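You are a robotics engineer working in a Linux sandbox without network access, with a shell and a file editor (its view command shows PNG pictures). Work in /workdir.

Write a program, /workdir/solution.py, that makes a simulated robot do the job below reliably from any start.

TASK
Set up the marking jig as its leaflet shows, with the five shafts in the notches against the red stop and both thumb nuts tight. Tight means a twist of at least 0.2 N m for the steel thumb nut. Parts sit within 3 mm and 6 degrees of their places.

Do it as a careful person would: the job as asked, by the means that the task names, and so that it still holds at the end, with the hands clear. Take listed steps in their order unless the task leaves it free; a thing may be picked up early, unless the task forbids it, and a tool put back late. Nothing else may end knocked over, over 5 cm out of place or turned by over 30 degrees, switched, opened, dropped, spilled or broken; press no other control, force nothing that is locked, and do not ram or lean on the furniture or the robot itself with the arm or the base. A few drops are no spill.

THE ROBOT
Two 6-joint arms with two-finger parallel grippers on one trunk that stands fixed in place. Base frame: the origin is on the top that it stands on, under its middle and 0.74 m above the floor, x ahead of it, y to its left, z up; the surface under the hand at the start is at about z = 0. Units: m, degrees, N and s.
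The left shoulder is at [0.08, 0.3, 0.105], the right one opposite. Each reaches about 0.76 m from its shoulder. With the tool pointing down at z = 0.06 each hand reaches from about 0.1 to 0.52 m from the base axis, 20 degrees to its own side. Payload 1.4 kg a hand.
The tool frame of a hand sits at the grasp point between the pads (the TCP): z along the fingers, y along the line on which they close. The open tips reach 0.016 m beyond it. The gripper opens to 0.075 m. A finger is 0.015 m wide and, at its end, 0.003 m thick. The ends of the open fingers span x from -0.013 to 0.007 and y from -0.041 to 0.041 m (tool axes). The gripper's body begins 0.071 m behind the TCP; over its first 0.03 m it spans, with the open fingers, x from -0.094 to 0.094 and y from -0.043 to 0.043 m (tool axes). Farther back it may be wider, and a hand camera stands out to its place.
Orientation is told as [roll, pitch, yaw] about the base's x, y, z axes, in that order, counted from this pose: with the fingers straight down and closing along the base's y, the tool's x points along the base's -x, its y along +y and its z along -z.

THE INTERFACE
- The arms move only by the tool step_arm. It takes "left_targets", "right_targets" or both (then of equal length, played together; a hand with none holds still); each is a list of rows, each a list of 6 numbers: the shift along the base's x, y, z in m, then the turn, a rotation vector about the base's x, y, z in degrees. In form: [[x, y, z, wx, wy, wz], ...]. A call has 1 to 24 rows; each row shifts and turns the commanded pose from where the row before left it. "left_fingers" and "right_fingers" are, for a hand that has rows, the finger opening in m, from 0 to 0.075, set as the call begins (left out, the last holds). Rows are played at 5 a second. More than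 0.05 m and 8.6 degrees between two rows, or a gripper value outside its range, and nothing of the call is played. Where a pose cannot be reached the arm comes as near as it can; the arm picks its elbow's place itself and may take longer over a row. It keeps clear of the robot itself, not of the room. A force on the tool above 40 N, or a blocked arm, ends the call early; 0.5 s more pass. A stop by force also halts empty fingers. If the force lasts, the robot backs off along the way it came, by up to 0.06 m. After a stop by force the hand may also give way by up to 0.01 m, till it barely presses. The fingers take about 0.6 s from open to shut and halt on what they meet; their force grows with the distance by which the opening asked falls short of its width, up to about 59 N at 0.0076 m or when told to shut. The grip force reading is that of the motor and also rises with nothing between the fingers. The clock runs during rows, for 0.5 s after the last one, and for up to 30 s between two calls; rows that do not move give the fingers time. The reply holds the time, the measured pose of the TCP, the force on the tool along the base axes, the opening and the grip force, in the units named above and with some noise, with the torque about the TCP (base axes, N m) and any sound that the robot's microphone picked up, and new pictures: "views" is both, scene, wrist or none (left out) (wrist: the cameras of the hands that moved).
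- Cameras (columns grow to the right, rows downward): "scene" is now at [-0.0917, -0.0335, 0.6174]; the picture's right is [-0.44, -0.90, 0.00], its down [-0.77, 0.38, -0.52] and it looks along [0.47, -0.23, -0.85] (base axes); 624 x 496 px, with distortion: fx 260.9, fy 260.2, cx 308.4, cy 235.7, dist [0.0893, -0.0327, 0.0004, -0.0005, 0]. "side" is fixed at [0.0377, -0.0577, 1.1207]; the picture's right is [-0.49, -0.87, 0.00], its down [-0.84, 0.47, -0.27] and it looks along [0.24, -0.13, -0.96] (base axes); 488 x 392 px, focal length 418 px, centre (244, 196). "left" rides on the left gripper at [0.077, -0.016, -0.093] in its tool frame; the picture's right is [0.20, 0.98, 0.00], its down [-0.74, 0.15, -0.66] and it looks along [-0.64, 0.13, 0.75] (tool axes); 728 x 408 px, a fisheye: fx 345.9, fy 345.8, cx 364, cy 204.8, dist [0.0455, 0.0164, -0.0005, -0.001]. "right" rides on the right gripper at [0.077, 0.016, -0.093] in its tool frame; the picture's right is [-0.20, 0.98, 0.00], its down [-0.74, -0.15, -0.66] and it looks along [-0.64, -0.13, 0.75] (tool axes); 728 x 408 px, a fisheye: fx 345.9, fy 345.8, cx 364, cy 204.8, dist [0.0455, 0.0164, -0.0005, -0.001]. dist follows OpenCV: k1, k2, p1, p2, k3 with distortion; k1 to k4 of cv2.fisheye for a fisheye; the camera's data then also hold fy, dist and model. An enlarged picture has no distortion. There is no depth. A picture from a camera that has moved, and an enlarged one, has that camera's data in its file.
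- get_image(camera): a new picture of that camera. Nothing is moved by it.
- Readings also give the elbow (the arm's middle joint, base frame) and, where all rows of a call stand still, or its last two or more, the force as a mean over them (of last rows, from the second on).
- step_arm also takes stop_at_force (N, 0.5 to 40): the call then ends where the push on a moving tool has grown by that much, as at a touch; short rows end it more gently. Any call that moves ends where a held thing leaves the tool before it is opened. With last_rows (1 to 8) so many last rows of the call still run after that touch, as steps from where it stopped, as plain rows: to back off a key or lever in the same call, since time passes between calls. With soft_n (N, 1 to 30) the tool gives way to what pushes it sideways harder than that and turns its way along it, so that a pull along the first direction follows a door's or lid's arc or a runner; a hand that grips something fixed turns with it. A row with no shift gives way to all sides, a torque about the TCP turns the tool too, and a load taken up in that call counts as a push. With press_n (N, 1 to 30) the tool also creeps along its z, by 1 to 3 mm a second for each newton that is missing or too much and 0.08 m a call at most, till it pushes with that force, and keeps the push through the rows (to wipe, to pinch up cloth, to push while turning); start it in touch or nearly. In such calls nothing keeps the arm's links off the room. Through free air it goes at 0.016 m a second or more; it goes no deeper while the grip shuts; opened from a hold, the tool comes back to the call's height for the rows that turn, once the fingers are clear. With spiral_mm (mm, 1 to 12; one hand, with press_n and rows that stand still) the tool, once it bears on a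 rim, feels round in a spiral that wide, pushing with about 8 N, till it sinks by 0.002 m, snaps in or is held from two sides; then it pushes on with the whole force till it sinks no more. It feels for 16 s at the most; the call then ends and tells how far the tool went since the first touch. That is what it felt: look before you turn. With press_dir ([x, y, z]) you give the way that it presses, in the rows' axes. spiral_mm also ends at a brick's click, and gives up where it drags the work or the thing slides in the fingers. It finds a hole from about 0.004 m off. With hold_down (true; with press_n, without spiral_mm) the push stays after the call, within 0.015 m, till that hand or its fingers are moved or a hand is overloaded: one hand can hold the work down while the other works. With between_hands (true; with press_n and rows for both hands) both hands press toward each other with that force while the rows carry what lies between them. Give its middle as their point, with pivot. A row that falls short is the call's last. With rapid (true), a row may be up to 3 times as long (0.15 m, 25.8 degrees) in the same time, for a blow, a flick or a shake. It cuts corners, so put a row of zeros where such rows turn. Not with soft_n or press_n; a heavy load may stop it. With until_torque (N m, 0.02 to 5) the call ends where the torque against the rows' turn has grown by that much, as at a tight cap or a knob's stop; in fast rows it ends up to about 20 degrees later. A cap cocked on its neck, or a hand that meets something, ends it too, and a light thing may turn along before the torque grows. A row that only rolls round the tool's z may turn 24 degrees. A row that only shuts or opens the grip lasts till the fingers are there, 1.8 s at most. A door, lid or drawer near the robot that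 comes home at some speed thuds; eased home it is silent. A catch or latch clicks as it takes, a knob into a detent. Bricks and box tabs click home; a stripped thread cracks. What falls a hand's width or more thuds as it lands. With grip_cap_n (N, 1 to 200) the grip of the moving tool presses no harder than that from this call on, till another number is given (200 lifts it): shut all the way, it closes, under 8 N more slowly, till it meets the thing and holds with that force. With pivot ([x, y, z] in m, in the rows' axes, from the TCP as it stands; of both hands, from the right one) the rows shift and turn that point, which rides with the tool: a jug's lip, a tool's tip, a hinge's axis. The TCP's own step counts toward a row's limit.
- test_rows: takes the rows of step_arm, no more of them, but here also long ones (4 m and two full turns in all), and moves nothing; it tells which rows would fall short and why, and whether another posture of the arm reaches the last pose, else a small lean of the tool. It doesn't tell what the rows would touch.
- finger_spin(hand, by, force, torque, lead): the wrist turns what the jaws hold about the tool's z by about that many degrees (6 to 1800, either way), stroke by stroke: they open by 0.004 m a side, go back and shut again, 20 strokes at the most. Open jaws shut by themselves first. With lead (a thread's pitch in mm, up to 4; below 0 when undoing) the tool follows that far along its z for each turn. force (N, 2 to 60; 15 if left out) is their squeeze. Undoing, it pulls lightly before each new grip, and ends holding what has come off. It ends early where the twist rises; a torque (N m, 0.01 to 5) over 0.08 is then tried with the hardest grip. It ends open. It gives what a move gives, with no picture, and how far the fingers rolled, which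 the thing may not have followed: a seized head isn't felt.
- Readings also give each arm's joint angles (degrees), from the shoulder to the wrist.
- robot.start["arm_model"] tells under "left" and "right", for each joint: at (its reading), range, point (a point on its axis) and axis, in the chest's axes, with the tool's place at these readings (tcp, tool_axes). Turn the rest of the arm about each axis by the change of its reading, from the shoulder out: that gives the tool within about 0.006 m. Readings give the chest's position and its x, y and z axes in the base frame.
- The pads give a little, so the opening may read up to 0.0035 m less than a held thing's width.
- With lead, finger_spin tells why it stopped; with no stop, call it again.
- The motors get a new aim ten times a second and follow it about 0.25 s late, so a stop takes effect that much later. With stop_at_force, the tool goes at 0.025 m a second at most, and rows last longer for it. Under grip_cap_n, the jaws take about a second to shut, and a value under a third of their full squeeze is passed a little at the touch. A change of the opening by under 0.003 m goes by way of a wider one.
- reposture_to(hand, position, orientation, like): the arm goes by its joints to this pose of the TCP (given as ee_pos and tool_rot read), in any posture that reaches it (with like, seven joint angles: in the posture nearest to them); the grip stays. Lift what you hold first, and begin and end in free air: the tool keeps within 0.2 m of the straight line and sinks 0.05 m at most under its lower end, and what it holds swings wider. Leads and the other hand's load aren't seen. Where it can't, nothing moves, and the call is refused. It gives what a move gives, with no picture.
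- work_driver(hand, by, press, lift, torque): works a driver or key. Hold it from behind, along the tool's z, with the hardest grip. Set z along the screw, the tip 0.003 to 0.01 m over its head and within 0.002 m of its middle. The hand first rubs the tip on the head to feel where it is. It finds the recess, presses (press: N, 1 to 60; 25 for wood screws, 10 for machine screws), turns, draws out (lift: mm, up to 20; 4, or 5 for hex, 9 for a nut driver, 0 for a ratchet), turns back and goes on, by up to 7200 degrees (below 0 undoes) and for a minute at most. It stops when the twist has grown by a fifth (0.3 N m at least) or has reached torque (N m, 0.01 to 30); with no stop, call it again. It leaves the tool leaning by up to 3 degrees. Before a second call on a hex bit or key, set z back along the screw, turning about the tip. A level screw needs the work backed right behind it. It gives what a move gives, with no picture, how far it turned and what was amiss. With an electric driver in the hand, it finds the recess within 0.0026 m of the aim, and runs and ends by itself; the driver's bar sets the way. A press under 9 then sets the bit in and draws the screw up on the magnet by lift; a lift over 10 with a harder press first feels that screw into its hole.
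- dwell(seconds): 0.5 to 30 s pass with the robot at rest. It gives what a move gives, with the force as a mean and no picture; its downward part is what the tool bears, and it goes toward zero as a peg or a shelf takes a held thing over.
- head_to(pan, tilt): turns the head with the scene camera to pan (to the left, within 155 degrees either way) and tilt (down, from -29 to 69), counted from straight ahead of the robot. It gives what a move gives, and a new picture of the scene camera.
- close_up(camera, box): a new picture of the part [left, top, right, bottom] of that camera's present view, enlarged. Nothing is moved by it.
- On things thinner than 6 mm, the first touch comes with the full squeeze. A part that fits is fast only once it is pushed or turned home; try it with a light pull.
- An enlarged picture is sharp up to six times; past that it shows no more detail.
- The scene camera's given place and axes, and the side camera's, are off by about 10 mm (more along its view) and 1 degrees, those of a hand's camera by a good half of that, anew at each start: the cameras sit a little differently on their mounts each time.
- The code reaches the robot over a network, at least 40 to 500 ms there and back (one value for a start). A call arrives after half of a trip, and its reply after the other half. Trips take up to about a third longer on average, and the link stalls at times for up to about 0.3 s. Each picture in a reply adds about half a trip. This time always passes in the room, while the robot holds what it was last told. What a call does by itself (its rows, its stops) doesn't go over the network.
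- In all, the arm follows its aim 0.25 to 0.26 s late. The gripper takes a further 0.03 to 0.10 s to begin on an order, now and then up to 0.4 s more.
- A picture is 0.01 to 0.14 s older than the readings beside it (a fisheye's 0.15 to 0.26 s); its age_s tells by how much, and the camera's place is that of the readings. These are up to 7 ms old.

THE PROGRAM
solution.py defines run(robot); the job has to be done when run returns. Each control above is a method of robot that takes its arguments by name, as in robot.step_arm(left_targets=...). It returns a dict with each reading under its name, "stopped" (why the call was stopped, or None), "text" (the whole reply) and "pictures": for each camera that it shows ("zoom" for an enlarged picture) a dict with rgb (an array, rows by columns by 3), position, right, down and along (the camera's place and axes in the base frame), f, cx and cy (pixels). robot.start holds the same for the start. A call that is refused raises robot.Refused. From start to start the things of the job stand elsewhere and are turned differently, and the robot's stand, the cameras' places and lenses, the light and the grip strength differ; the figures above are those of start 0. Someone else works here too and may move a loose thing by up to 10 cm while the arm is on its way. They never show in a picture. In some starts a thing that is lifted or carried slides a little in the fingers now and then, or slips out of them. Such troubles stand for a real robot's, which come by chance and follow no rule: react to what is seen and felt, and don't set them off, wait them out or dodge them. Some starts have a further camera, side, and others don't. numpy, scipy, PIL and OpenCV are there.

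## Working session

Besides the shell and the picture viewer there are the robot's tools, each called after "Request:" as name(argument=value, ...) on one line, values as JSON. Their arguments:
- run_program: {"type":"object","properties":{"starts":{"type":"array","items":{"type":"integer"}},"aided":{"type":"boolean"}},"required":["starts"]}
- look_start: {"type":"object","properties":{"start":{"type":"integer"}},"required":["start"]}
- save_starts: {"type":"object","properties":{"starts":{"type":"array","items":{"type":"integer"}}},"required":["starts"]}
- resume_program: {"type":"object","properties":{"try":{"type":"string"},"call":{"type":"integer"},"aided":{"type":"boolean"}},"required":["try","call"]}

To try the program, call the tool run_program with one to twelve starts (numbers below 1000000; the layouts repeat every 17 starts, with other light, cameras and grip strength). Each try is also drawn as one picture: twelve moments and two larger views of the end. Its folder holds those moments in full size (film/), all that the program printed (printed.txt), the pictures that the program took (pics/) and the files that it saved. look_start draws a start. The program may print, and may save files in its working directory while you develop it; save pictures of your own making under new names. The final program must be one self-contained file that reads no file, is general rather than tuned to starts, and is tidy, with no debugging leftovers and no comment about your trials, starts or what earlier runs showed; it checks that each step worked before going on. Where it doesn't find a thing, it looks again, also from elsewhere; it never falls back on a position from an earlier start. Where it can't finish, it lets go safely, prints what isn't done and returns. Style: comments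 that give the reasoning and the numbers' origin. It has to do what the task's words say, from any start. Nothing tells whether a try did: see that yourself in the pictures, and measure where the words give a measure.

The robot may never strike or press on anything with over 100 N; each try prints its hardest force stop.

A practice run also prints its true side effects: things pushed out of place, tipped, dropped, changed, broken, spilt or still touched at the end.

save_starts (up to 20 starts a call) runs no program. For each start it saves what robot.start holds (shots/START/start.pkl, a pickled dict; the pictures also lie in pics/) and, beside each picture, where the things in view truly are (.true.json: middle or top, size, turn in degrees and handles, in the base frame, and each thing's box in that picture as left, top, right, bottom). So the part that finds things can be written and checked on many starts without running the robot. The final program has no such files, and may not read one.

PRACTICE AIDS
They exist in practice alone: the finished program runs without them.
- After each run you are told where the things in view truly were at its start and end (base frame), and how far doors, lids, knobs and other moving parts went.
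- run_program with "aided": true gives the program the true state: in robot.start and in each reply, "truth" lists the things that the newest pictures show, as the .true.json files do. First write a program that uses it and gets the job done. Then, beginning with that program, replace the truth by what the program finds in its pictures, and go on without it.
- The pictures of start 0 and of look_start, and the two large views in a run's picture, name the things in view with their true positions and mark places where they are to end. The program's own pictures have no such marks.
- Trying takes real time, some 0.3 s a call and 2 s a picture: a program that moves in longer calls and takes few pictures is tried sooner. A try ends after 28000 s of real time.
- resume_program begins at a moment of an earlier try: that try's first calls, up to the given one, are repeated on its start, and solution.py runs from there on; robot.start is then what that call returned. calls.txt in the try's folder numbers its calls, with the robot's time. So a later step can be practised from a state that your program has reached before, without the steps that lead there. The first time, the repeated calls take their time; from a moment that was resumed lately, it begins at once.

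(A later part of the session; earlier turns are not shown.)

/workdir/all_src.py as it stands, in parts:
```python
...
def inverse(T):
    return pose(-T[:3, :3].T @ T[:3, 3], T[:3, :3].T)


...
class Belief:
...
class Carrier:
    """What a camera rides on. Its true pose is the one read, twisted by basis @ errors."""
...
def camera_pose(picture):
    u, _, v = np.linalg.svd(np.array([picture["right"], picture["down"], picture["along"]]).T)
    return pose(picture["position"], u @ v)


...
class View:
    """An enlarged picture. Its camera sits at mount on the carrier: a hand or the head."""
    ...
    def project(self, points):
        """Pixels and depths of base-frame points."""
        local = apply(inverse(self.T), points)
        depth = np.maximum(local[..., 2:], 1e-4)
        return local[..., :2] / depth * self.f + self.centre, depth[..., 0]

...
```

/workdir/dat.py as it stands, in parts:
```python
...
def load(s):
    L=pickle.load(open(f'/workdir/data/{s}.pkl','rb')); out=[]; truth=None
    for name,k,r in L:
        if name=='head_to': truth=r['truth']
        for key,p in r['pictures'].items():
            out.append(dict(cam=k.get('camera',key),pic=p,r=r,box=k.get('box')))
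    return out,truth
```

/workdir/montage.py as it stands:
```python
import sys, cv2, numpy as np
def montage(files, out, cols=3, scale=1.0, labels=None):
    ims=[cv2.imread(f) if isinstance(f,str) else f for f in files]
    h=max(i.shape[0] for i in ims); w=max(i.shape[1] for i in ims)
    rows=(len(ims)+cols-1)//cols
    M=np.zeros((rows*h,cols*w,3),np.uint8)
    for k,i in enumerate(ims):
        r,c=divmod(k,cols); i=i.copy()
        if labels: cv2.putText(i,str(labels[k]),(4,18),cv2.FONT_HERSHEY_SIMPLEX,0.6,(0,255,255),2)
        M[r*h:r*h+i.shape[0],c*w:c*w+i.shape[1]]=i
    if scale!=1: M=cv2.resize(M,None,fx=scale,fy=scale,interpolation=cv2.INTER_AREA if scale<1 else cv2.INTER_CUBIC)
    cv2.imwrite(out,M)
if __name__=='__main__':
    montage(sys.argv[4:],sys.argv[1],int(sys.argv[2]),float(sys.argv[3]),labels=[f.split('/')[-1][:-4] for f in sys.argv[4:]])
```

```bash
cd /workdir; cat > t13.py <<'E'
import sys,dat
from lib import *
from montage import montage
ims=[]
for s in map(int,sys.argv[1:]):
    V,t=dat.load(s); B=Belief(); head=Carrier(B,[1]*6); head.read=camera_pose(V[0]['pic'])
    views=[View(v['pic'],head,inverse(head.read)@camera_pose(v['pic'])) for v in V[1:9]]
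    xs=np.arange(.64,-.06,-.001); ys=np.arange(.55,-.8,-.001)
    P=np.stack([*np.meshgrid(xs,ys,indexing='ij'),np.full((len(xs),len(ys)),.012)],-1)
    out=np.zeros((*P.shape[:2],3),'f4'); best=np.zeros(P.shape[:2])
    for v in views:
        px=v.project(P)[0].astype('f4'); d=np.minimum(px,v.size-1-px).min(-1); m=d>best
        out[m]=cv2.remap(cv2.GaussianBlur(v.rgb.astype('f4'),(0,0),.8),px,None,1)[m]; best[m]=d[m]
    L=np.log(out+4); ch=np.stack([L[...,0]-L[...,1],L[...,2]-L[...,1],L[...,1]],-1)
    b=np.median(ch[100:550,350:1100].reshape(-1,3),0)
    def at(n,dz=0):
        x=[x for x in t if x['name']==n][0]; i,j=int((.64-x['centre'][0])*1e3),int((.55-x['centre'][1])*1e3); w=ch[i-22:i+22,j-22:j+22].reshape(-1,3)-b
        d=np.linalg.norm(w[:,:2],axis=1); return np.median(w[d>np.percentile(d,88)],0)
    print(s,b,'plate',at('jig plate'),'stop',at('red stop'),'bar',at('clamp bar'),'rail',at('notched rail'),'shaft',at('steel shaft'))
    d=np.linalg.norm((ch-b)[...,:2],axis=-1)/np.linalg.norm(b[:2])
    ims+=[(255*(out[...,::-1]/255)**.8).astype('u1'),cv2.applyColorMap(np.clip(d*200,0,255).astype('u1'),cv2.COLORMAP_JET)]
montage(ims[:8],'v/a.png',2,0.7)
E
export OMP_NUM_THREADS=1; python t13.py 3 8 9 14 0 1 2 4 5 6 7 10 11 12 13 15 16
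```

```text
3 [-0.07 -0.27  4.62] plate [ 0.22  0.14 -0.74] stop [ 1.34 -0.11 -1.38] bar [ 0.34 -0.88 -0.38] rail [0.22 0.07 0.3 ] shaft [0.16 0.17 0.68]
8 [-0.1  -0.23  4.89] plate [ 0.22  0.14 -0.72] stop [ 1.37 -0.11 -1.83] bar [ 0.44 -0.77 -0.08] rail [ 0.09  0.06 -0.52] shaft [0.22 0.09 0.3 ]
9 [-0.21 -0.19  4.75] plate [ 0.22  0.14 -0.68] stop [ 1.28 -0.03 -0.94] bar [ 0.42 -1.39 -0.53] rail [0.23 0.08 0.29] shaft [0.22 0.09 0.38]
14 [-0.21 -0.18  4.61] plate [ 0.22  0.14 -0.72] stop [ 1.31 -0.03 -0.95] bar [ 0.46 -0.76  0.05] rail [0.23 0.07 0.18] shaft [0.22 0.11 0.38]
0 [-0.14 -0.21  4.68] plate [ 0.22  0.14 -0.78] stop [ 1.3  -0.03 -1.04] bar [ 0.36 -0.85 -0.36] rail [0.24 0.06 0.13] shaft [0.22 0.09 0.34]
1 [-0.18 -0.21  4.67] plate [ 0.22  0.14 -0.67] stop [ 1.39 -0.1  -1.75] bar [ 0.46 -0.76  0.08] rail [0.2  0.15 0.48] shaft [0.23 0.08 0.31]
2 [-0.19 -0.2   4.52] plate [ 0.22  0.14 -0.77] stop [ 1.34 -0.03 -1.01] bar [ 0.32 -0.89 -0.47] rail [0.21 0.14 0.58] shaft [0.21 0.16 0.79]
4 [-0.14 -0.26  4.37] plate [ 0.22  0.14 -0.73] stop [ 1.49 -0.08 -1.84] bar [ 0.3  -0.98 -0.46] rail [0.24 0.07 0.23] shaft [0.24 0.08 0.39]
5 [-0.12 -0.27  4.56] plate [ 0.23  0.13 -0.79] stop [ 1.36 -0.06 -1.23] bar [ 0.23  0.12 -0.87] rail [0.23 0.07 0.16] shaft [-0.34  0.61 -0.34]
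6 [-0.17 -0.22  4.69] plate [ 0.22  0.13 -0.73] stop [ 1.4  -0.07 -1.65] bar [ 0.34 -0.84 -0.35] rail [0.21 0.11 0.27] shaft [0.19 0.16 0.66]
7 [-0.16 -0.23  4.83] plate [ 0.22  0.14 -0.71] stop [ 1.27 -0.03 -1.03] bar [ 0.43 -0.79 -0.  ] rail [0.23 0.08 0.15] shaft [0.22 0.09 0.35]
10 [-0.13 -0.23  4.81] plate [ 0.22  0.14 -0.75] stop [ 1.31 -0.02 -0.96] bar [ 0.35 -0.83 -0.38] rail [0.21 0.11 0.12] shaft [0.21 0.1  0.24]
11 [-0.18 -0.25  4.89] plate [ 0.22  0.13 -0.71] stop [ 1.29 -0.03 -0.94] bar [ 0.43 -0.76  0.06] rail [0.21 0.11 0.21] shaft [0.21 0.12 0.32]
12 [-0.14 -0.23  4.54] plate [ 0.22  0.14 -0.72] stop [ 1.3  -0.04 -0.95] bar [ 0.31 -0.88 -0.38] rail [0.19 0.16 0.64] shaft [0.2  0.13 0.55]
13 [-0.2  -0.18  4.81] plate [ 0.21  0.13 -0.75] stop [ 1.29 -0.02 -0.99] bar [ 0.44 -0.76 -0.  ] rail [0.22 0.07 0.14] shaft [0.22 0.08 0.38]
15 [-0.15 -0.23  4.7 ] plate [ 0.22  0.14 -0.74] stop [ 1.34 -0.02 -0.93] bar [ 0.34 -0.87 -0.41] rail [ 0.22  0.08 -0.28] shaft [0.17 0.18 0.62]
16 [-0.17 -0.18  4.5 ] plate [ 0.22  0.14 -0.64] stop [ 1.3  -0.02 -0.95] bar [ 0.33 -0.84 -0.3 ] rail [0.2  0.16 0.46] shaft [0.23 0.08 0.41]
```

View /workdir/v/a.png

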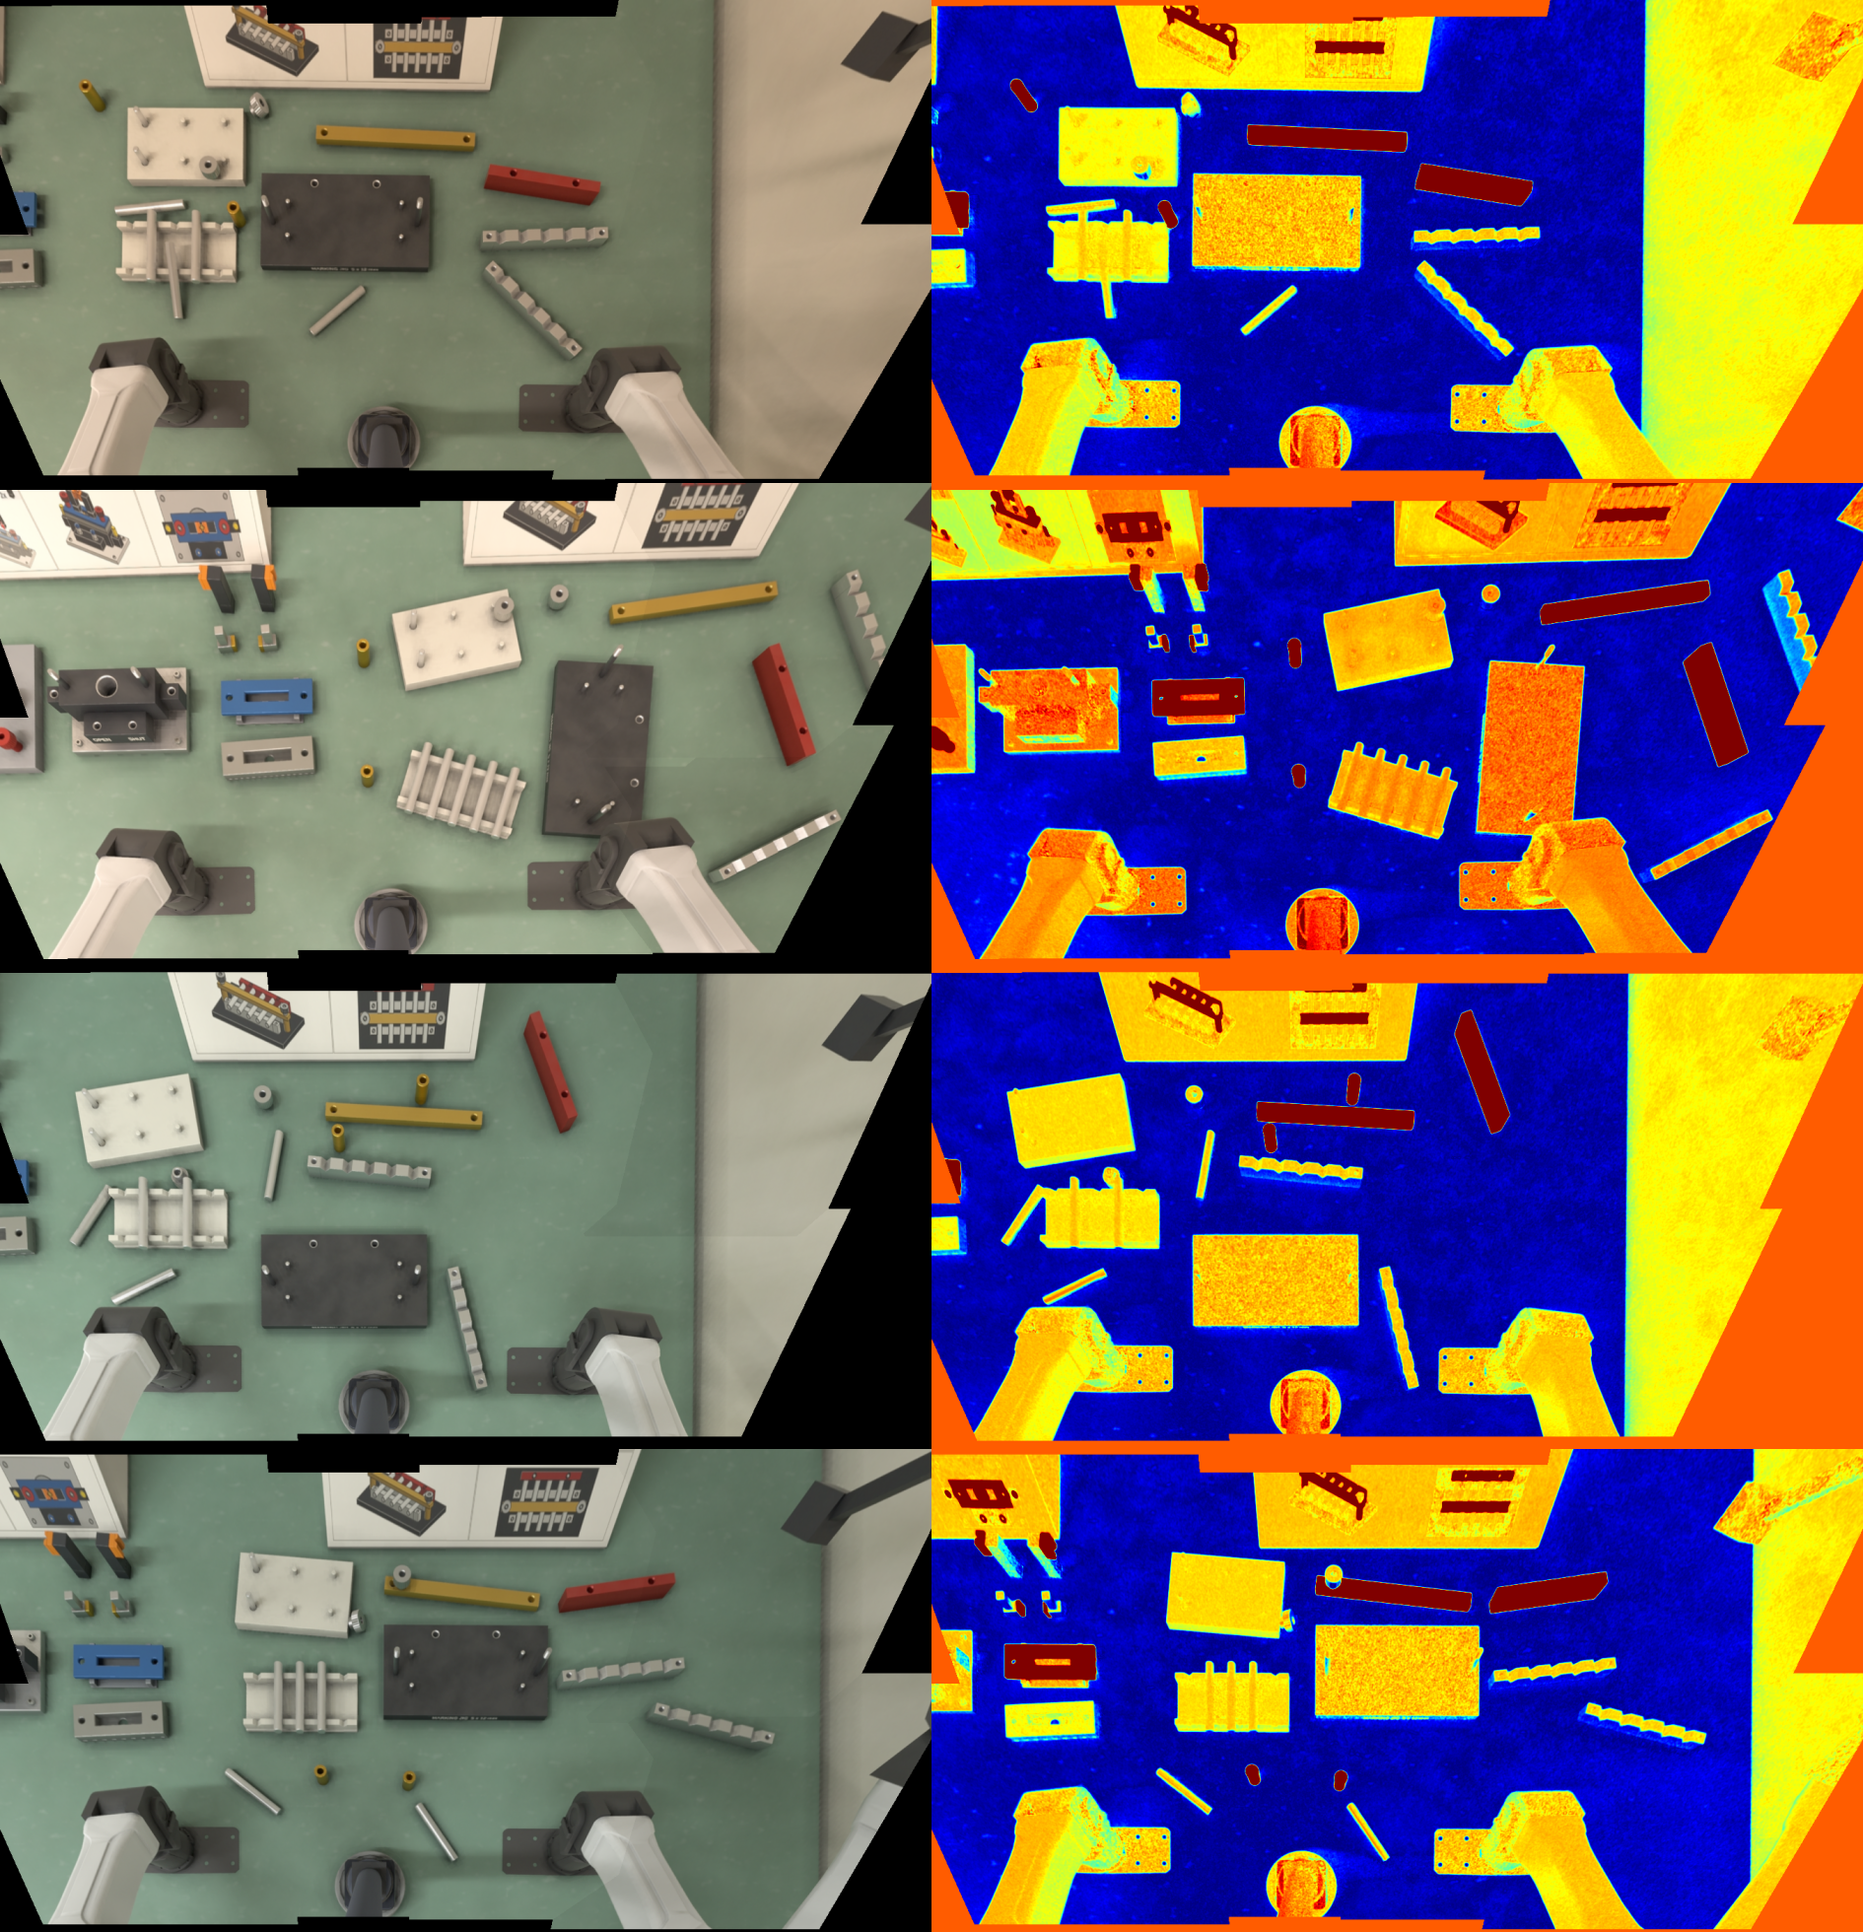

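```bash
cd /workdir; cat > t14.py <<'E'
import sys,dat
from lib import *
from scipy.optimize import least_squares
from montage import montage
ims=[]
for s in (3,9,14,8,5,12):
    V,t=dat.load(s); p=V[0]['pic']; rgb=p['rgb']; C=camera_pose(p)
    big=cv2.resize(rgb,None,fx=3,fy=3,interpolation=cv2.INTER_CUBIC)
    ims.append(big[0:600,450:1500,::-1].copy())
montage(ims,'v/a.png',2,0.9)
E
export OMP_NUM_THREADS=1; python t14.py
```

```text
(no output)
```

View /workdir/v/a.png

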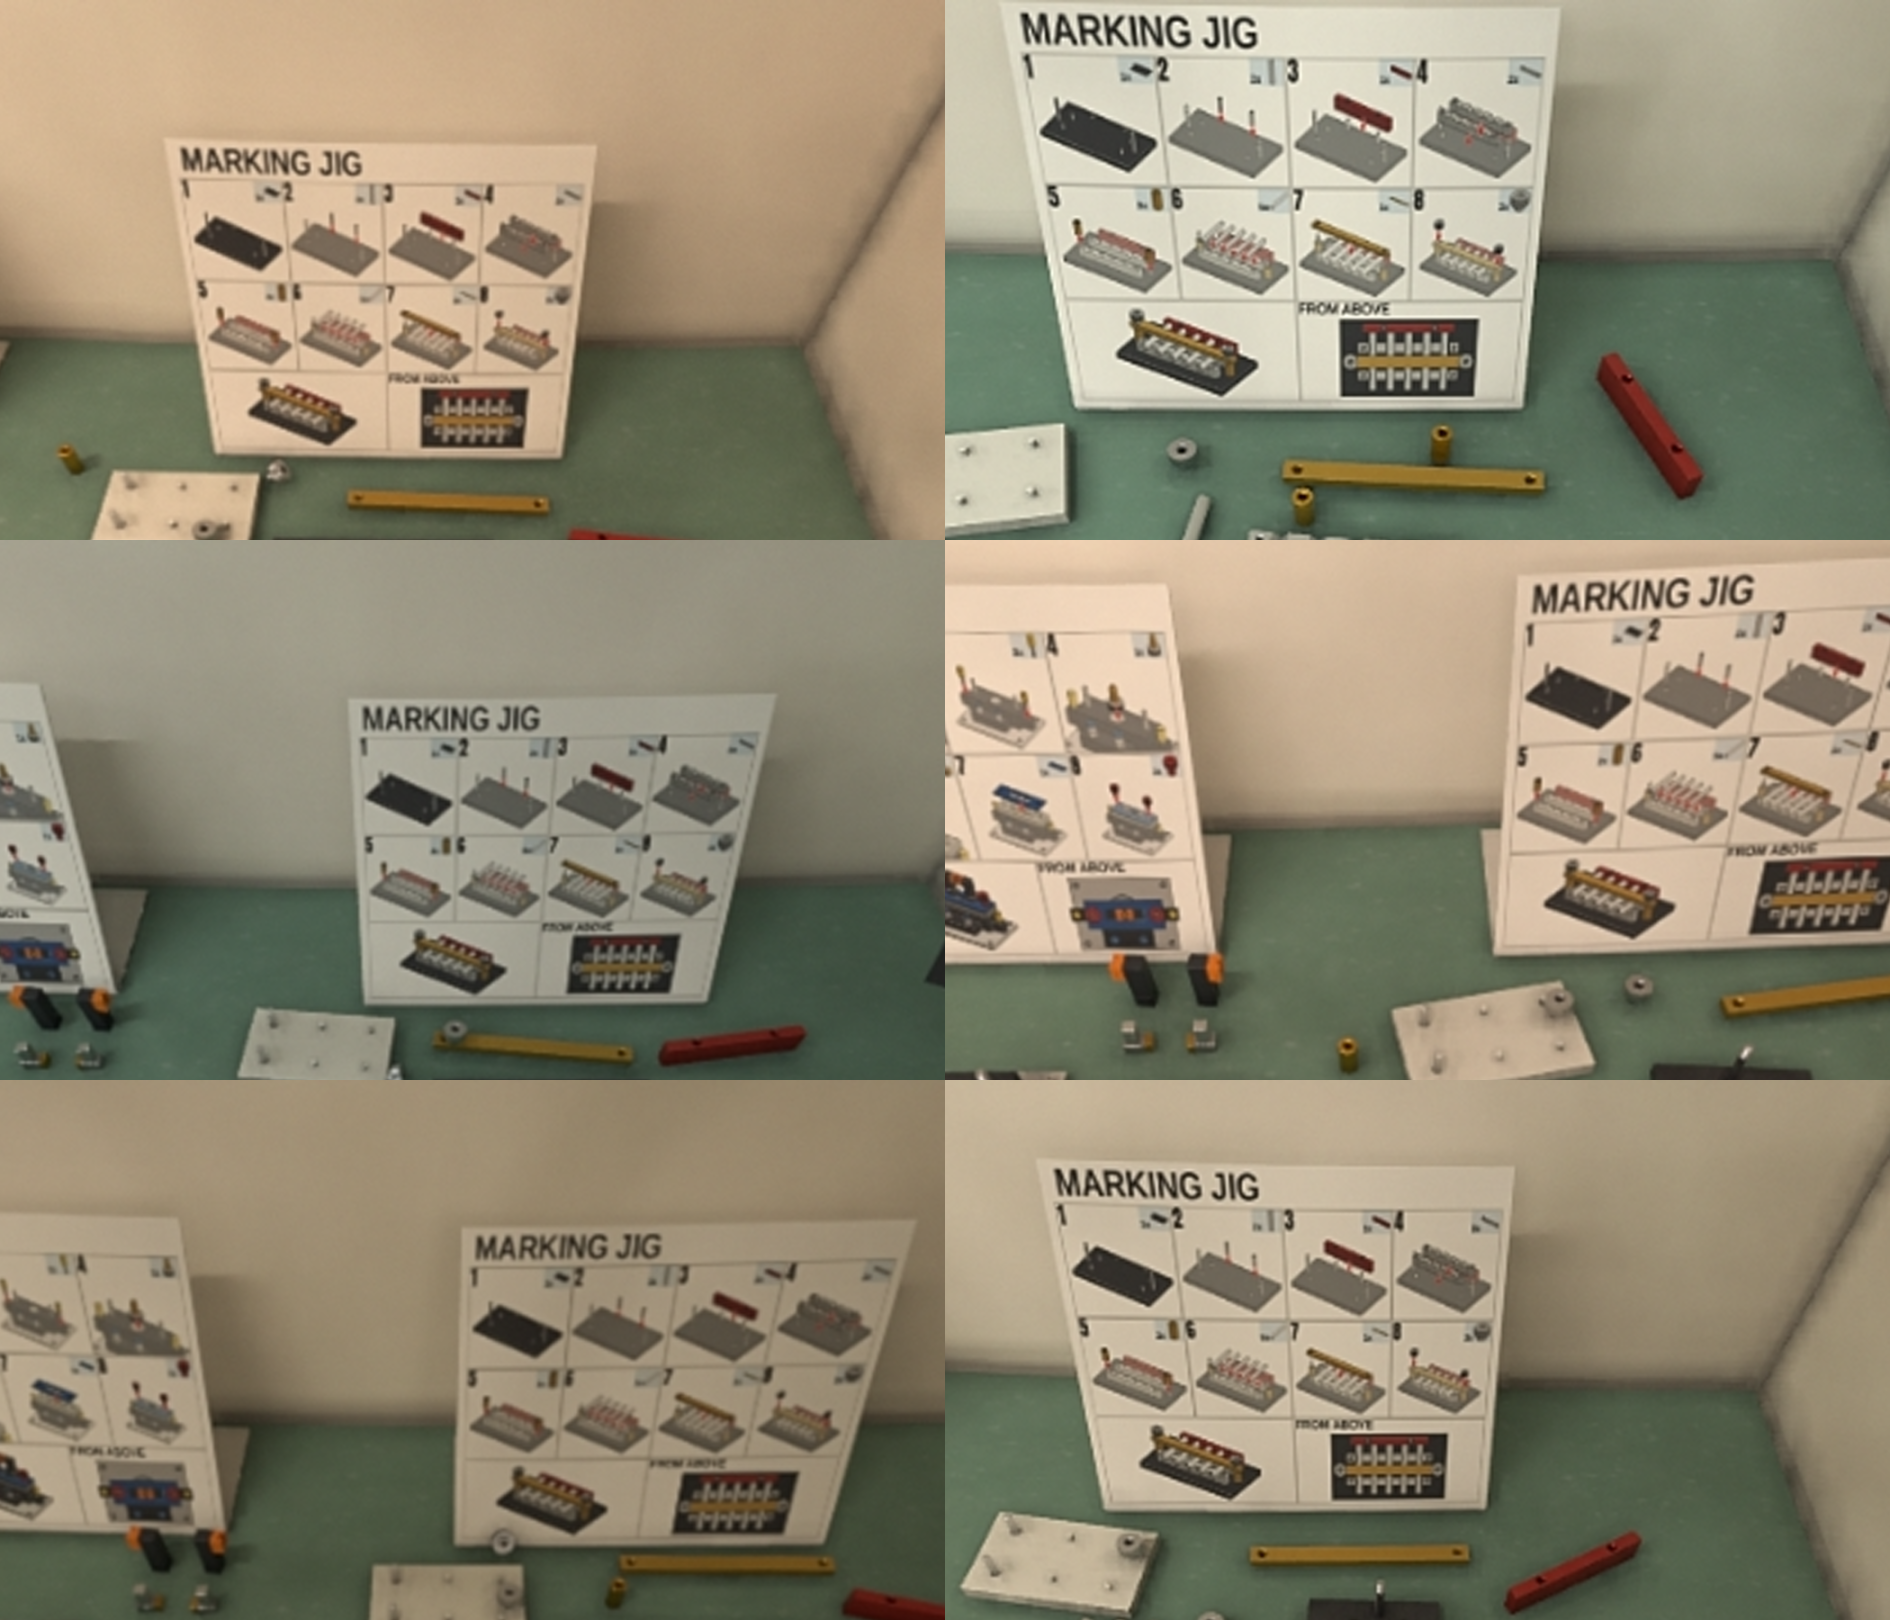

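```bash
cd /workdir && ls && wc -l src/*.py && cat src/a_geom.py src/b_shape.py src/c_shapes.py
```

```text
__pycache__
all_src.py
dat.py
data
dev.py
e0.pkl
ea.pkl
eb.pkl
ex.pkl
f1.pkl
f2.pkl
fing.pkl
fing.py
fing2.py
kin.py
lib.py
montage.py
old
ortho1.py
parshapes.py
pics
runs
shots
show.py
solution.py
src
start0
t1.py
t10.py
t11.py
t12.py
t13.py
t14.py
t2.py
t3.py
t4.py
t5.py
t6.py
t7.py
t8.py
t9.py
v
   92 src/a_geom.py
  126 src/b_shape.py
   62 src/c_shapes.py
  118 src/d_belief.py
  184 src/e_view.py
   58 src/f_arm.py
  640 total
import functools
import itertools
from typing import NamedTuple

import cv2
import numpy as np
from scipy import ndimage
from scipy.spatial import ConvexHull
from scipy.spatial.transform import Rotation

MM = 0.001
DEG = np.pi / 180
X, Y, Z = np.eye(3)


# ---------------------------------------------------------------------------
# Poses: 4 x 4 matrices. A twist is a shift and a rotation vector in base axes,
# the turn taken about the pose's own origin, just as in a row of step_arm.
# ---------------------------------------------------------------------------

def unit(v):
    return v / (np.linalg.norm(v, axis=-1, keepdims=True) + 1e-12)


def turn(vector):
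    return cv2.Rodrigues(np.asarray(vector, float))[0]


def turn_vector(R):
    return Rotation.from_matrix(R).as_rotvec()


def turn_between(a, b):
    """The least rotation that takes the unit vector a to b."""
    axis = np.cross(a, b)
    if np.linalg.norm(axis) < 1e-9:
        axis = np.cross(a, X if abs(a[0]) < 0.9 else Y)
    return turn(unit(axis) * np.arccos(np.clip(a @ b, -1, 1)))


def pose(p=(0, 0, 0), R=np.eye(3)):
    T = np.eye(4)
    T[:3, :3], T[:3, 3] = R, p
    return T


def inverse(T):
    return pose(-T[:3, :3].T @ T[:3, 3], T[:3, :3].T)


def apply(T, points):
    """The points under one pose, or under each of a stack of poses."""
    if T.ndim > 2:
        return points @ T[..., :3, :3].swapaxes(-1, -2) + T[..., None, :3, 3]
    return points @ T[:3, :3].T + T[:3, 3]


def twisted(T, twist):
    return pose(T[:3, 3] + twist[:3], turn(twist[3:]) @ T[:3, :3])


def shifted(T, shift):
    T = T.copy()
    T[..., :3, 3] += shift
    return T


def turned(axis, angle):
    """Poses that turn about the x, y or z axis (0, 1, 2) by each angle."""
    T = np.tile(np.eye(4), (*np.shape(angle), 1, 1))
    a, b = (axis + 1) % 3, (axis + 2) % 3
    T[..., a, a] = T[..., b, b] = np.cos(angle)
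    T[..., b, a], T[..., a, b] = np.sin(angle), -np.sin(angle)
    return T


def twist_to(A, B):
    return np.r_[B[:3, 3] - A[:3, 3], turn_vector(B[:3, :3] @ A[:3, :3].T)]


def spread(shift, angle, axes=np.eye(3)):
    """Covariance of a twist from its deviations (mm, degrees) along the given axes."""
    sigma = np.r_[np.ones(3) * shift * MM, np.ones(3) * angle * DEG]
    A = np.kron(np.eye(2), axes)
    return A @ np.diag(sigma ** 2) @ A.T


def carry_over(R, lever):
    """Takes a twist in the axes R to base axes, and to a point that lies lever away."""
    A = np.kron(np.eye(2), R)
    A[:3, 3:] = np.cross(R.T, lever).T
    return A


# ---------------------------------------------------------------------------
# Shapes: convex solids (what hides and what is in the way) and the edges that
# a camera sees on them. Sizes are given in mm.
# ---------------------------------------------------------------------------

class Shape:
    FACES = 14    # every solid is padded to this many planes, so that they stack
    STEP = 1.5    # mm between two samples of an edge

    def __init__(self):
        self.planes = np.zeros((0, self.FACES, 4))
        self.corners = []                 # of each solid
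        self.points = np.zeros((0, 3))    # edge samples ...
        self.tangents = np.zeros((0, 3))  # ... and the way the edge runs there
        self.runs = np.zeros(0, int)      # ... and which edge it is
        self.barrels = []                 # upright cylinders: their outline depends on the view

    def solid(self, corners):
        corners = np.array(corners, float) * MM
        planes = ConvexHull(corners).equations
        planes = planes[np.unique(planes.round(6), axis=0, return_index=True)[1]]
        planes = planes[np.arange(self.FACES) % len(planes)]
        self.planes = np.concatenate([self.planes, planes[None]])
        self.corners.append(corners)
        return self

    def edge(self, points, tangents):
        self.runs = np.r_[self.runs, np.full(len(points), self.runs.max(initial=-1) + 1)]
        self.points = np.vstack([self.points, points * MM])
        self.tangents = np.vstack([self.tangents, tangents])
        return self

    def line(self, *path):
        for a, b in itertools.pairwise(np.array(path, float)):
            count = int(np.linalg.norm(b - a) / self.STEP + 0.37) or 1
            share = (np.arange(count)[:, None] + 0.5) / count
            self.edge(a + share * (b - a), np.tile(unit(b - a), (count, 1)))
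        return self

    def ring(self, x, y, z, radius):
        angle = np.linspace(0, 2 * np.pi, 12 + 4 * int(radius * 0.77), endpoint=False)
        out = np.c_[np.cos(angle), np.sin(angle), 0 * angle]
        for half in np.split(out, 2):
            self.edge([x, y, z] + radius * half, np.cross(Z, half))
        return self

    def block(self, xs, ys, zs):
        return self.solid(list(itertools.product(xs, ys, zs)))

    def prism(self, outline, y0, y1):
        """The edges of an x-z outline drawn out from y0 to y1."""
        for y in (y0, y1):
            self.line(*[(x, y, z) for x, z in outline + outline[:1]])
        for x, z in outline:
            self.line((x, y0, z), (x, y1, z))
        return self

    def box(self, length, width, z0, z1):
        x, y = length / 2, width / 2
        self.prism([(-x, z0), (x, z0), (x, z1), (-x, z1)], -y, y)
        return self.block((-x, x), (-y, y), (z0, z1))

    def rod(self, x, y, z0, z1, radius, bevels=(0, 0)):
        """An upright cylinder; a bevel of None leaves that end without an edge."""
        low, high = (bevel or 0 for bevel in bevels)
        self.barrels.append(np.array([x, y, z0 + low, z1 - high, radius]) * MM)
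        for z, bevel, inward in ((z0, bevels[0], 1), (z1, bevels[1], -1)):
            if bevel is not None:
                self.ring(x, y, z + inward * bevel, radius)
        angle = np.arange(12) * np.pi / 6
        return self.solid([(x + radius * np.cos(a), y + radius * np.sin(a), z)
                           for a in angle for z in (z0, z1)])

    def comb(self, length, y0, y1, z0, z1, notch):
        """A bar with five V notches, each as deep as it is half wide."""
        feet = [-length / 2, *NOTCHES, length / 2]
        outline = [(feet[-1], z0), (feet[0], z0), (feet[0], z1)]
        for x in NOTCHES:
            outline += [(x - notch, z1), (x, z1 - notch), (x + notch, z1)]
        self.prism(outline + [(feet[-1], z1)], y0, y1)
        for a, b in itertools.pairwise(feet):
            tooth = [(x, z) for x, z in outline[1:] + [(feet[-1], z1)] if a <= x <= b]
            self.solid([(x, y, z) for x, z in tooth + [(a, z0), (b, z0)] for y in (y0, y1)])
        return self

    def outline(self, eye):
        """Points, tangents and runs of all edges for a camera at eye (in the shape's frame)."""
        points, tangents, runs = [self.points], [self.tangents], [self.runs]
        for x, y, z0, z1, radius in self.barrels:
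            toward = unit(np.array([eye[0] - x, eye[1] - y, 0]))
            cosine = min(radius / (np.hypot(eye[0] - x, eye[1] - y) + 1e-9), 1)
            count = int((z1 - z0) / MM / self.STEP + 0.37) or 1
            heights = z0 + (np.arange(count)[:, None] + 0.5) / count * (z1 - z0)
            for side in (-1, 1):
                out = cosine * toward + side * np.sqrt(1 - cosine ** 2) * np.array([-toward[1], toward[0], 0])
                points.append([x, y, 0] + radius * out + heights * Z)
                tangents.append(np.tile(Z, (count, 1)))
                runs.append(np.full(count, runs[-1].max(initial=-1) + 1))
        return np.vstack(points), np.vstack(tangents), np.concatenate(runs)

    def hull(self):
        return np.vstack(self.corners)

    def reach(self):
        return np.linalg.norm(self.hull, axis=1).max()

    def distance(self, points):
        """How far points (in the shape's frame) are from it; below 0 inside."""
        return (self.planes[:, :, :3] @ points.T + self.planes[:, :, 3:]).max(1).min(0)

    def hides(self, eye, points, skin=0.25 * MM):
        """Whether the sight lines from eye to points pass through it, deeper than skin."""
        normals = self.planes[:, :, :3]
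        start = (normals @ eye + self.planes[:, :, 3] + skin)[:, :, None]
        slope = normals @ (points - eye).T + 1e-12
        crossing = -start / slope
        enters = np.where(slope < 0, crossing, 0).max(1)
        leaves = np.where(slope > 0, crossing, 1).min(1)
        return (enters < leaves).any(0)


NOTCHES = (-64, -32, 0, 32, 64)


# The sizes were measured by laying these models over enlarged pictures.
HOLES = [(-45, 53), (45, 53)]
STUDS = [(-104, -5), (104, -5)]
PIN_ROWS = (19, -29)
PLATE_TOP, STUD_TOP = 14, 66


def plate_shape():
    shape = Shape().box(244, 134, 0.7, PLATE_TOP)
    for x, y in HOLES:
        shape.ring(x, y, PLATE_TOP, 6).ring(x, y, PLATE_TOP, 4.1)
    for x, y in itertools.product((-81, 81), PIN_ROWS):
        shape.rod(x, y, PLATE_TOP, 26.5, 3, (None, 1.5))
    for x, y in STUDS:
        shape.rod(x, y, PLATE_TOP, STUD_TOP, 3.9, (None, 2))
    return shape


def board_shape():
    shape = Shape().box(168, 104, 0.7, 14)
    for y in (-28, 28):
        shape.ring(-58, y, 14, 5.3).rod(0, y, 14, 21.5, 3.4, (None, 0)).rod(58, y, 14, 21.5, 3.4, (None, 0))
    return shape


def finger_shape(side):
    """A pointed wedge whose pad lies in y = 0. Its far side (-x) flares out toward the motor."""
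    inner = [(-16.6, 0, 1.7), (-4.3, 0, 15.6), (6.6, 0, 15.8)]
    outer = [(6.6, 2.8, 15.8), (6.7, 7.6, -11.4), (6.8, 22.8, -47.8)]
    shape = Shape().line(*np.array(inner + outer) * [1, side, 1])
    for (z0, far0, thick0), (z1, far1, thick1) in itertools.pairwise(FINGER):
        shape.solid([(x, y * side, z) for z, far, thick in ((z0, far0, thick0), (z1, far1, thick1))
                     for x, y in itertools.product((far, 6.7), (0, thick))])
    return shape


# Sections of a finger from its tip back: z, the x of its far side, its thickness.
FINGER = [(15.8, -4.3, 2.8), (1.7, -16.6, 5.3), (-11.4, -26, 7.6), (-47.8, -51, 22.8), (-62, -60, 25)]

SHAPES = {
    "plate": plate_shape(),
    "board": board_shape(),
    "rack": Shape().box(168, 78, 0.7, 4).comb(168, 30, 38, 4, 17.5, 6).comb(168, -38, -30, 4, 17.5, 6),
    "stop": Shape().box(160, 15, -14, 14),
    "rail": Shape().comb(180, -8, 8, -11, 11, 7).ring(-81, 0, 11, 4.2).ring(81, 0, 11, 4.2),
    "bar": Shape().box(232, 20, -6, 6),
    "shaft": Shape().rod(0, 0, -50, 50, 6, (1, 1)),
    "dowel": Shape().rod(0, 0, -17, 17, 4, (1, 1)),
    "sleeve": Shape().rod(0, 0, -15.5, 15.5, 9, (0.4, 0.4)),
    "nut": Shape().rod(0, 0, -1.5, 9.5, 13).rod(0, 0, -9.5, -1.5, 7.5),
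    "finger-": finger_shape(-1),
    "finger+": finger_shape(1),
    "palm": Shape().block((-94, 8), (-64, 64), (-110, -60)),
}
for end, face in itertools.product((-1, 1), repeat=2):
    SHAPES["stop"].ring(45 * end, 0, 14 * face, 4.5)
    SHAPES["bar"].ring(104 * end, 0, 6 * face, 5)
for face in (-1, 1):
    SHAPES["sleeve"].ring(0, 0, 15.5 * face, 4.6)
    SHAPES["nut"].ring(0, 0, 9.5 * face, 5)
```

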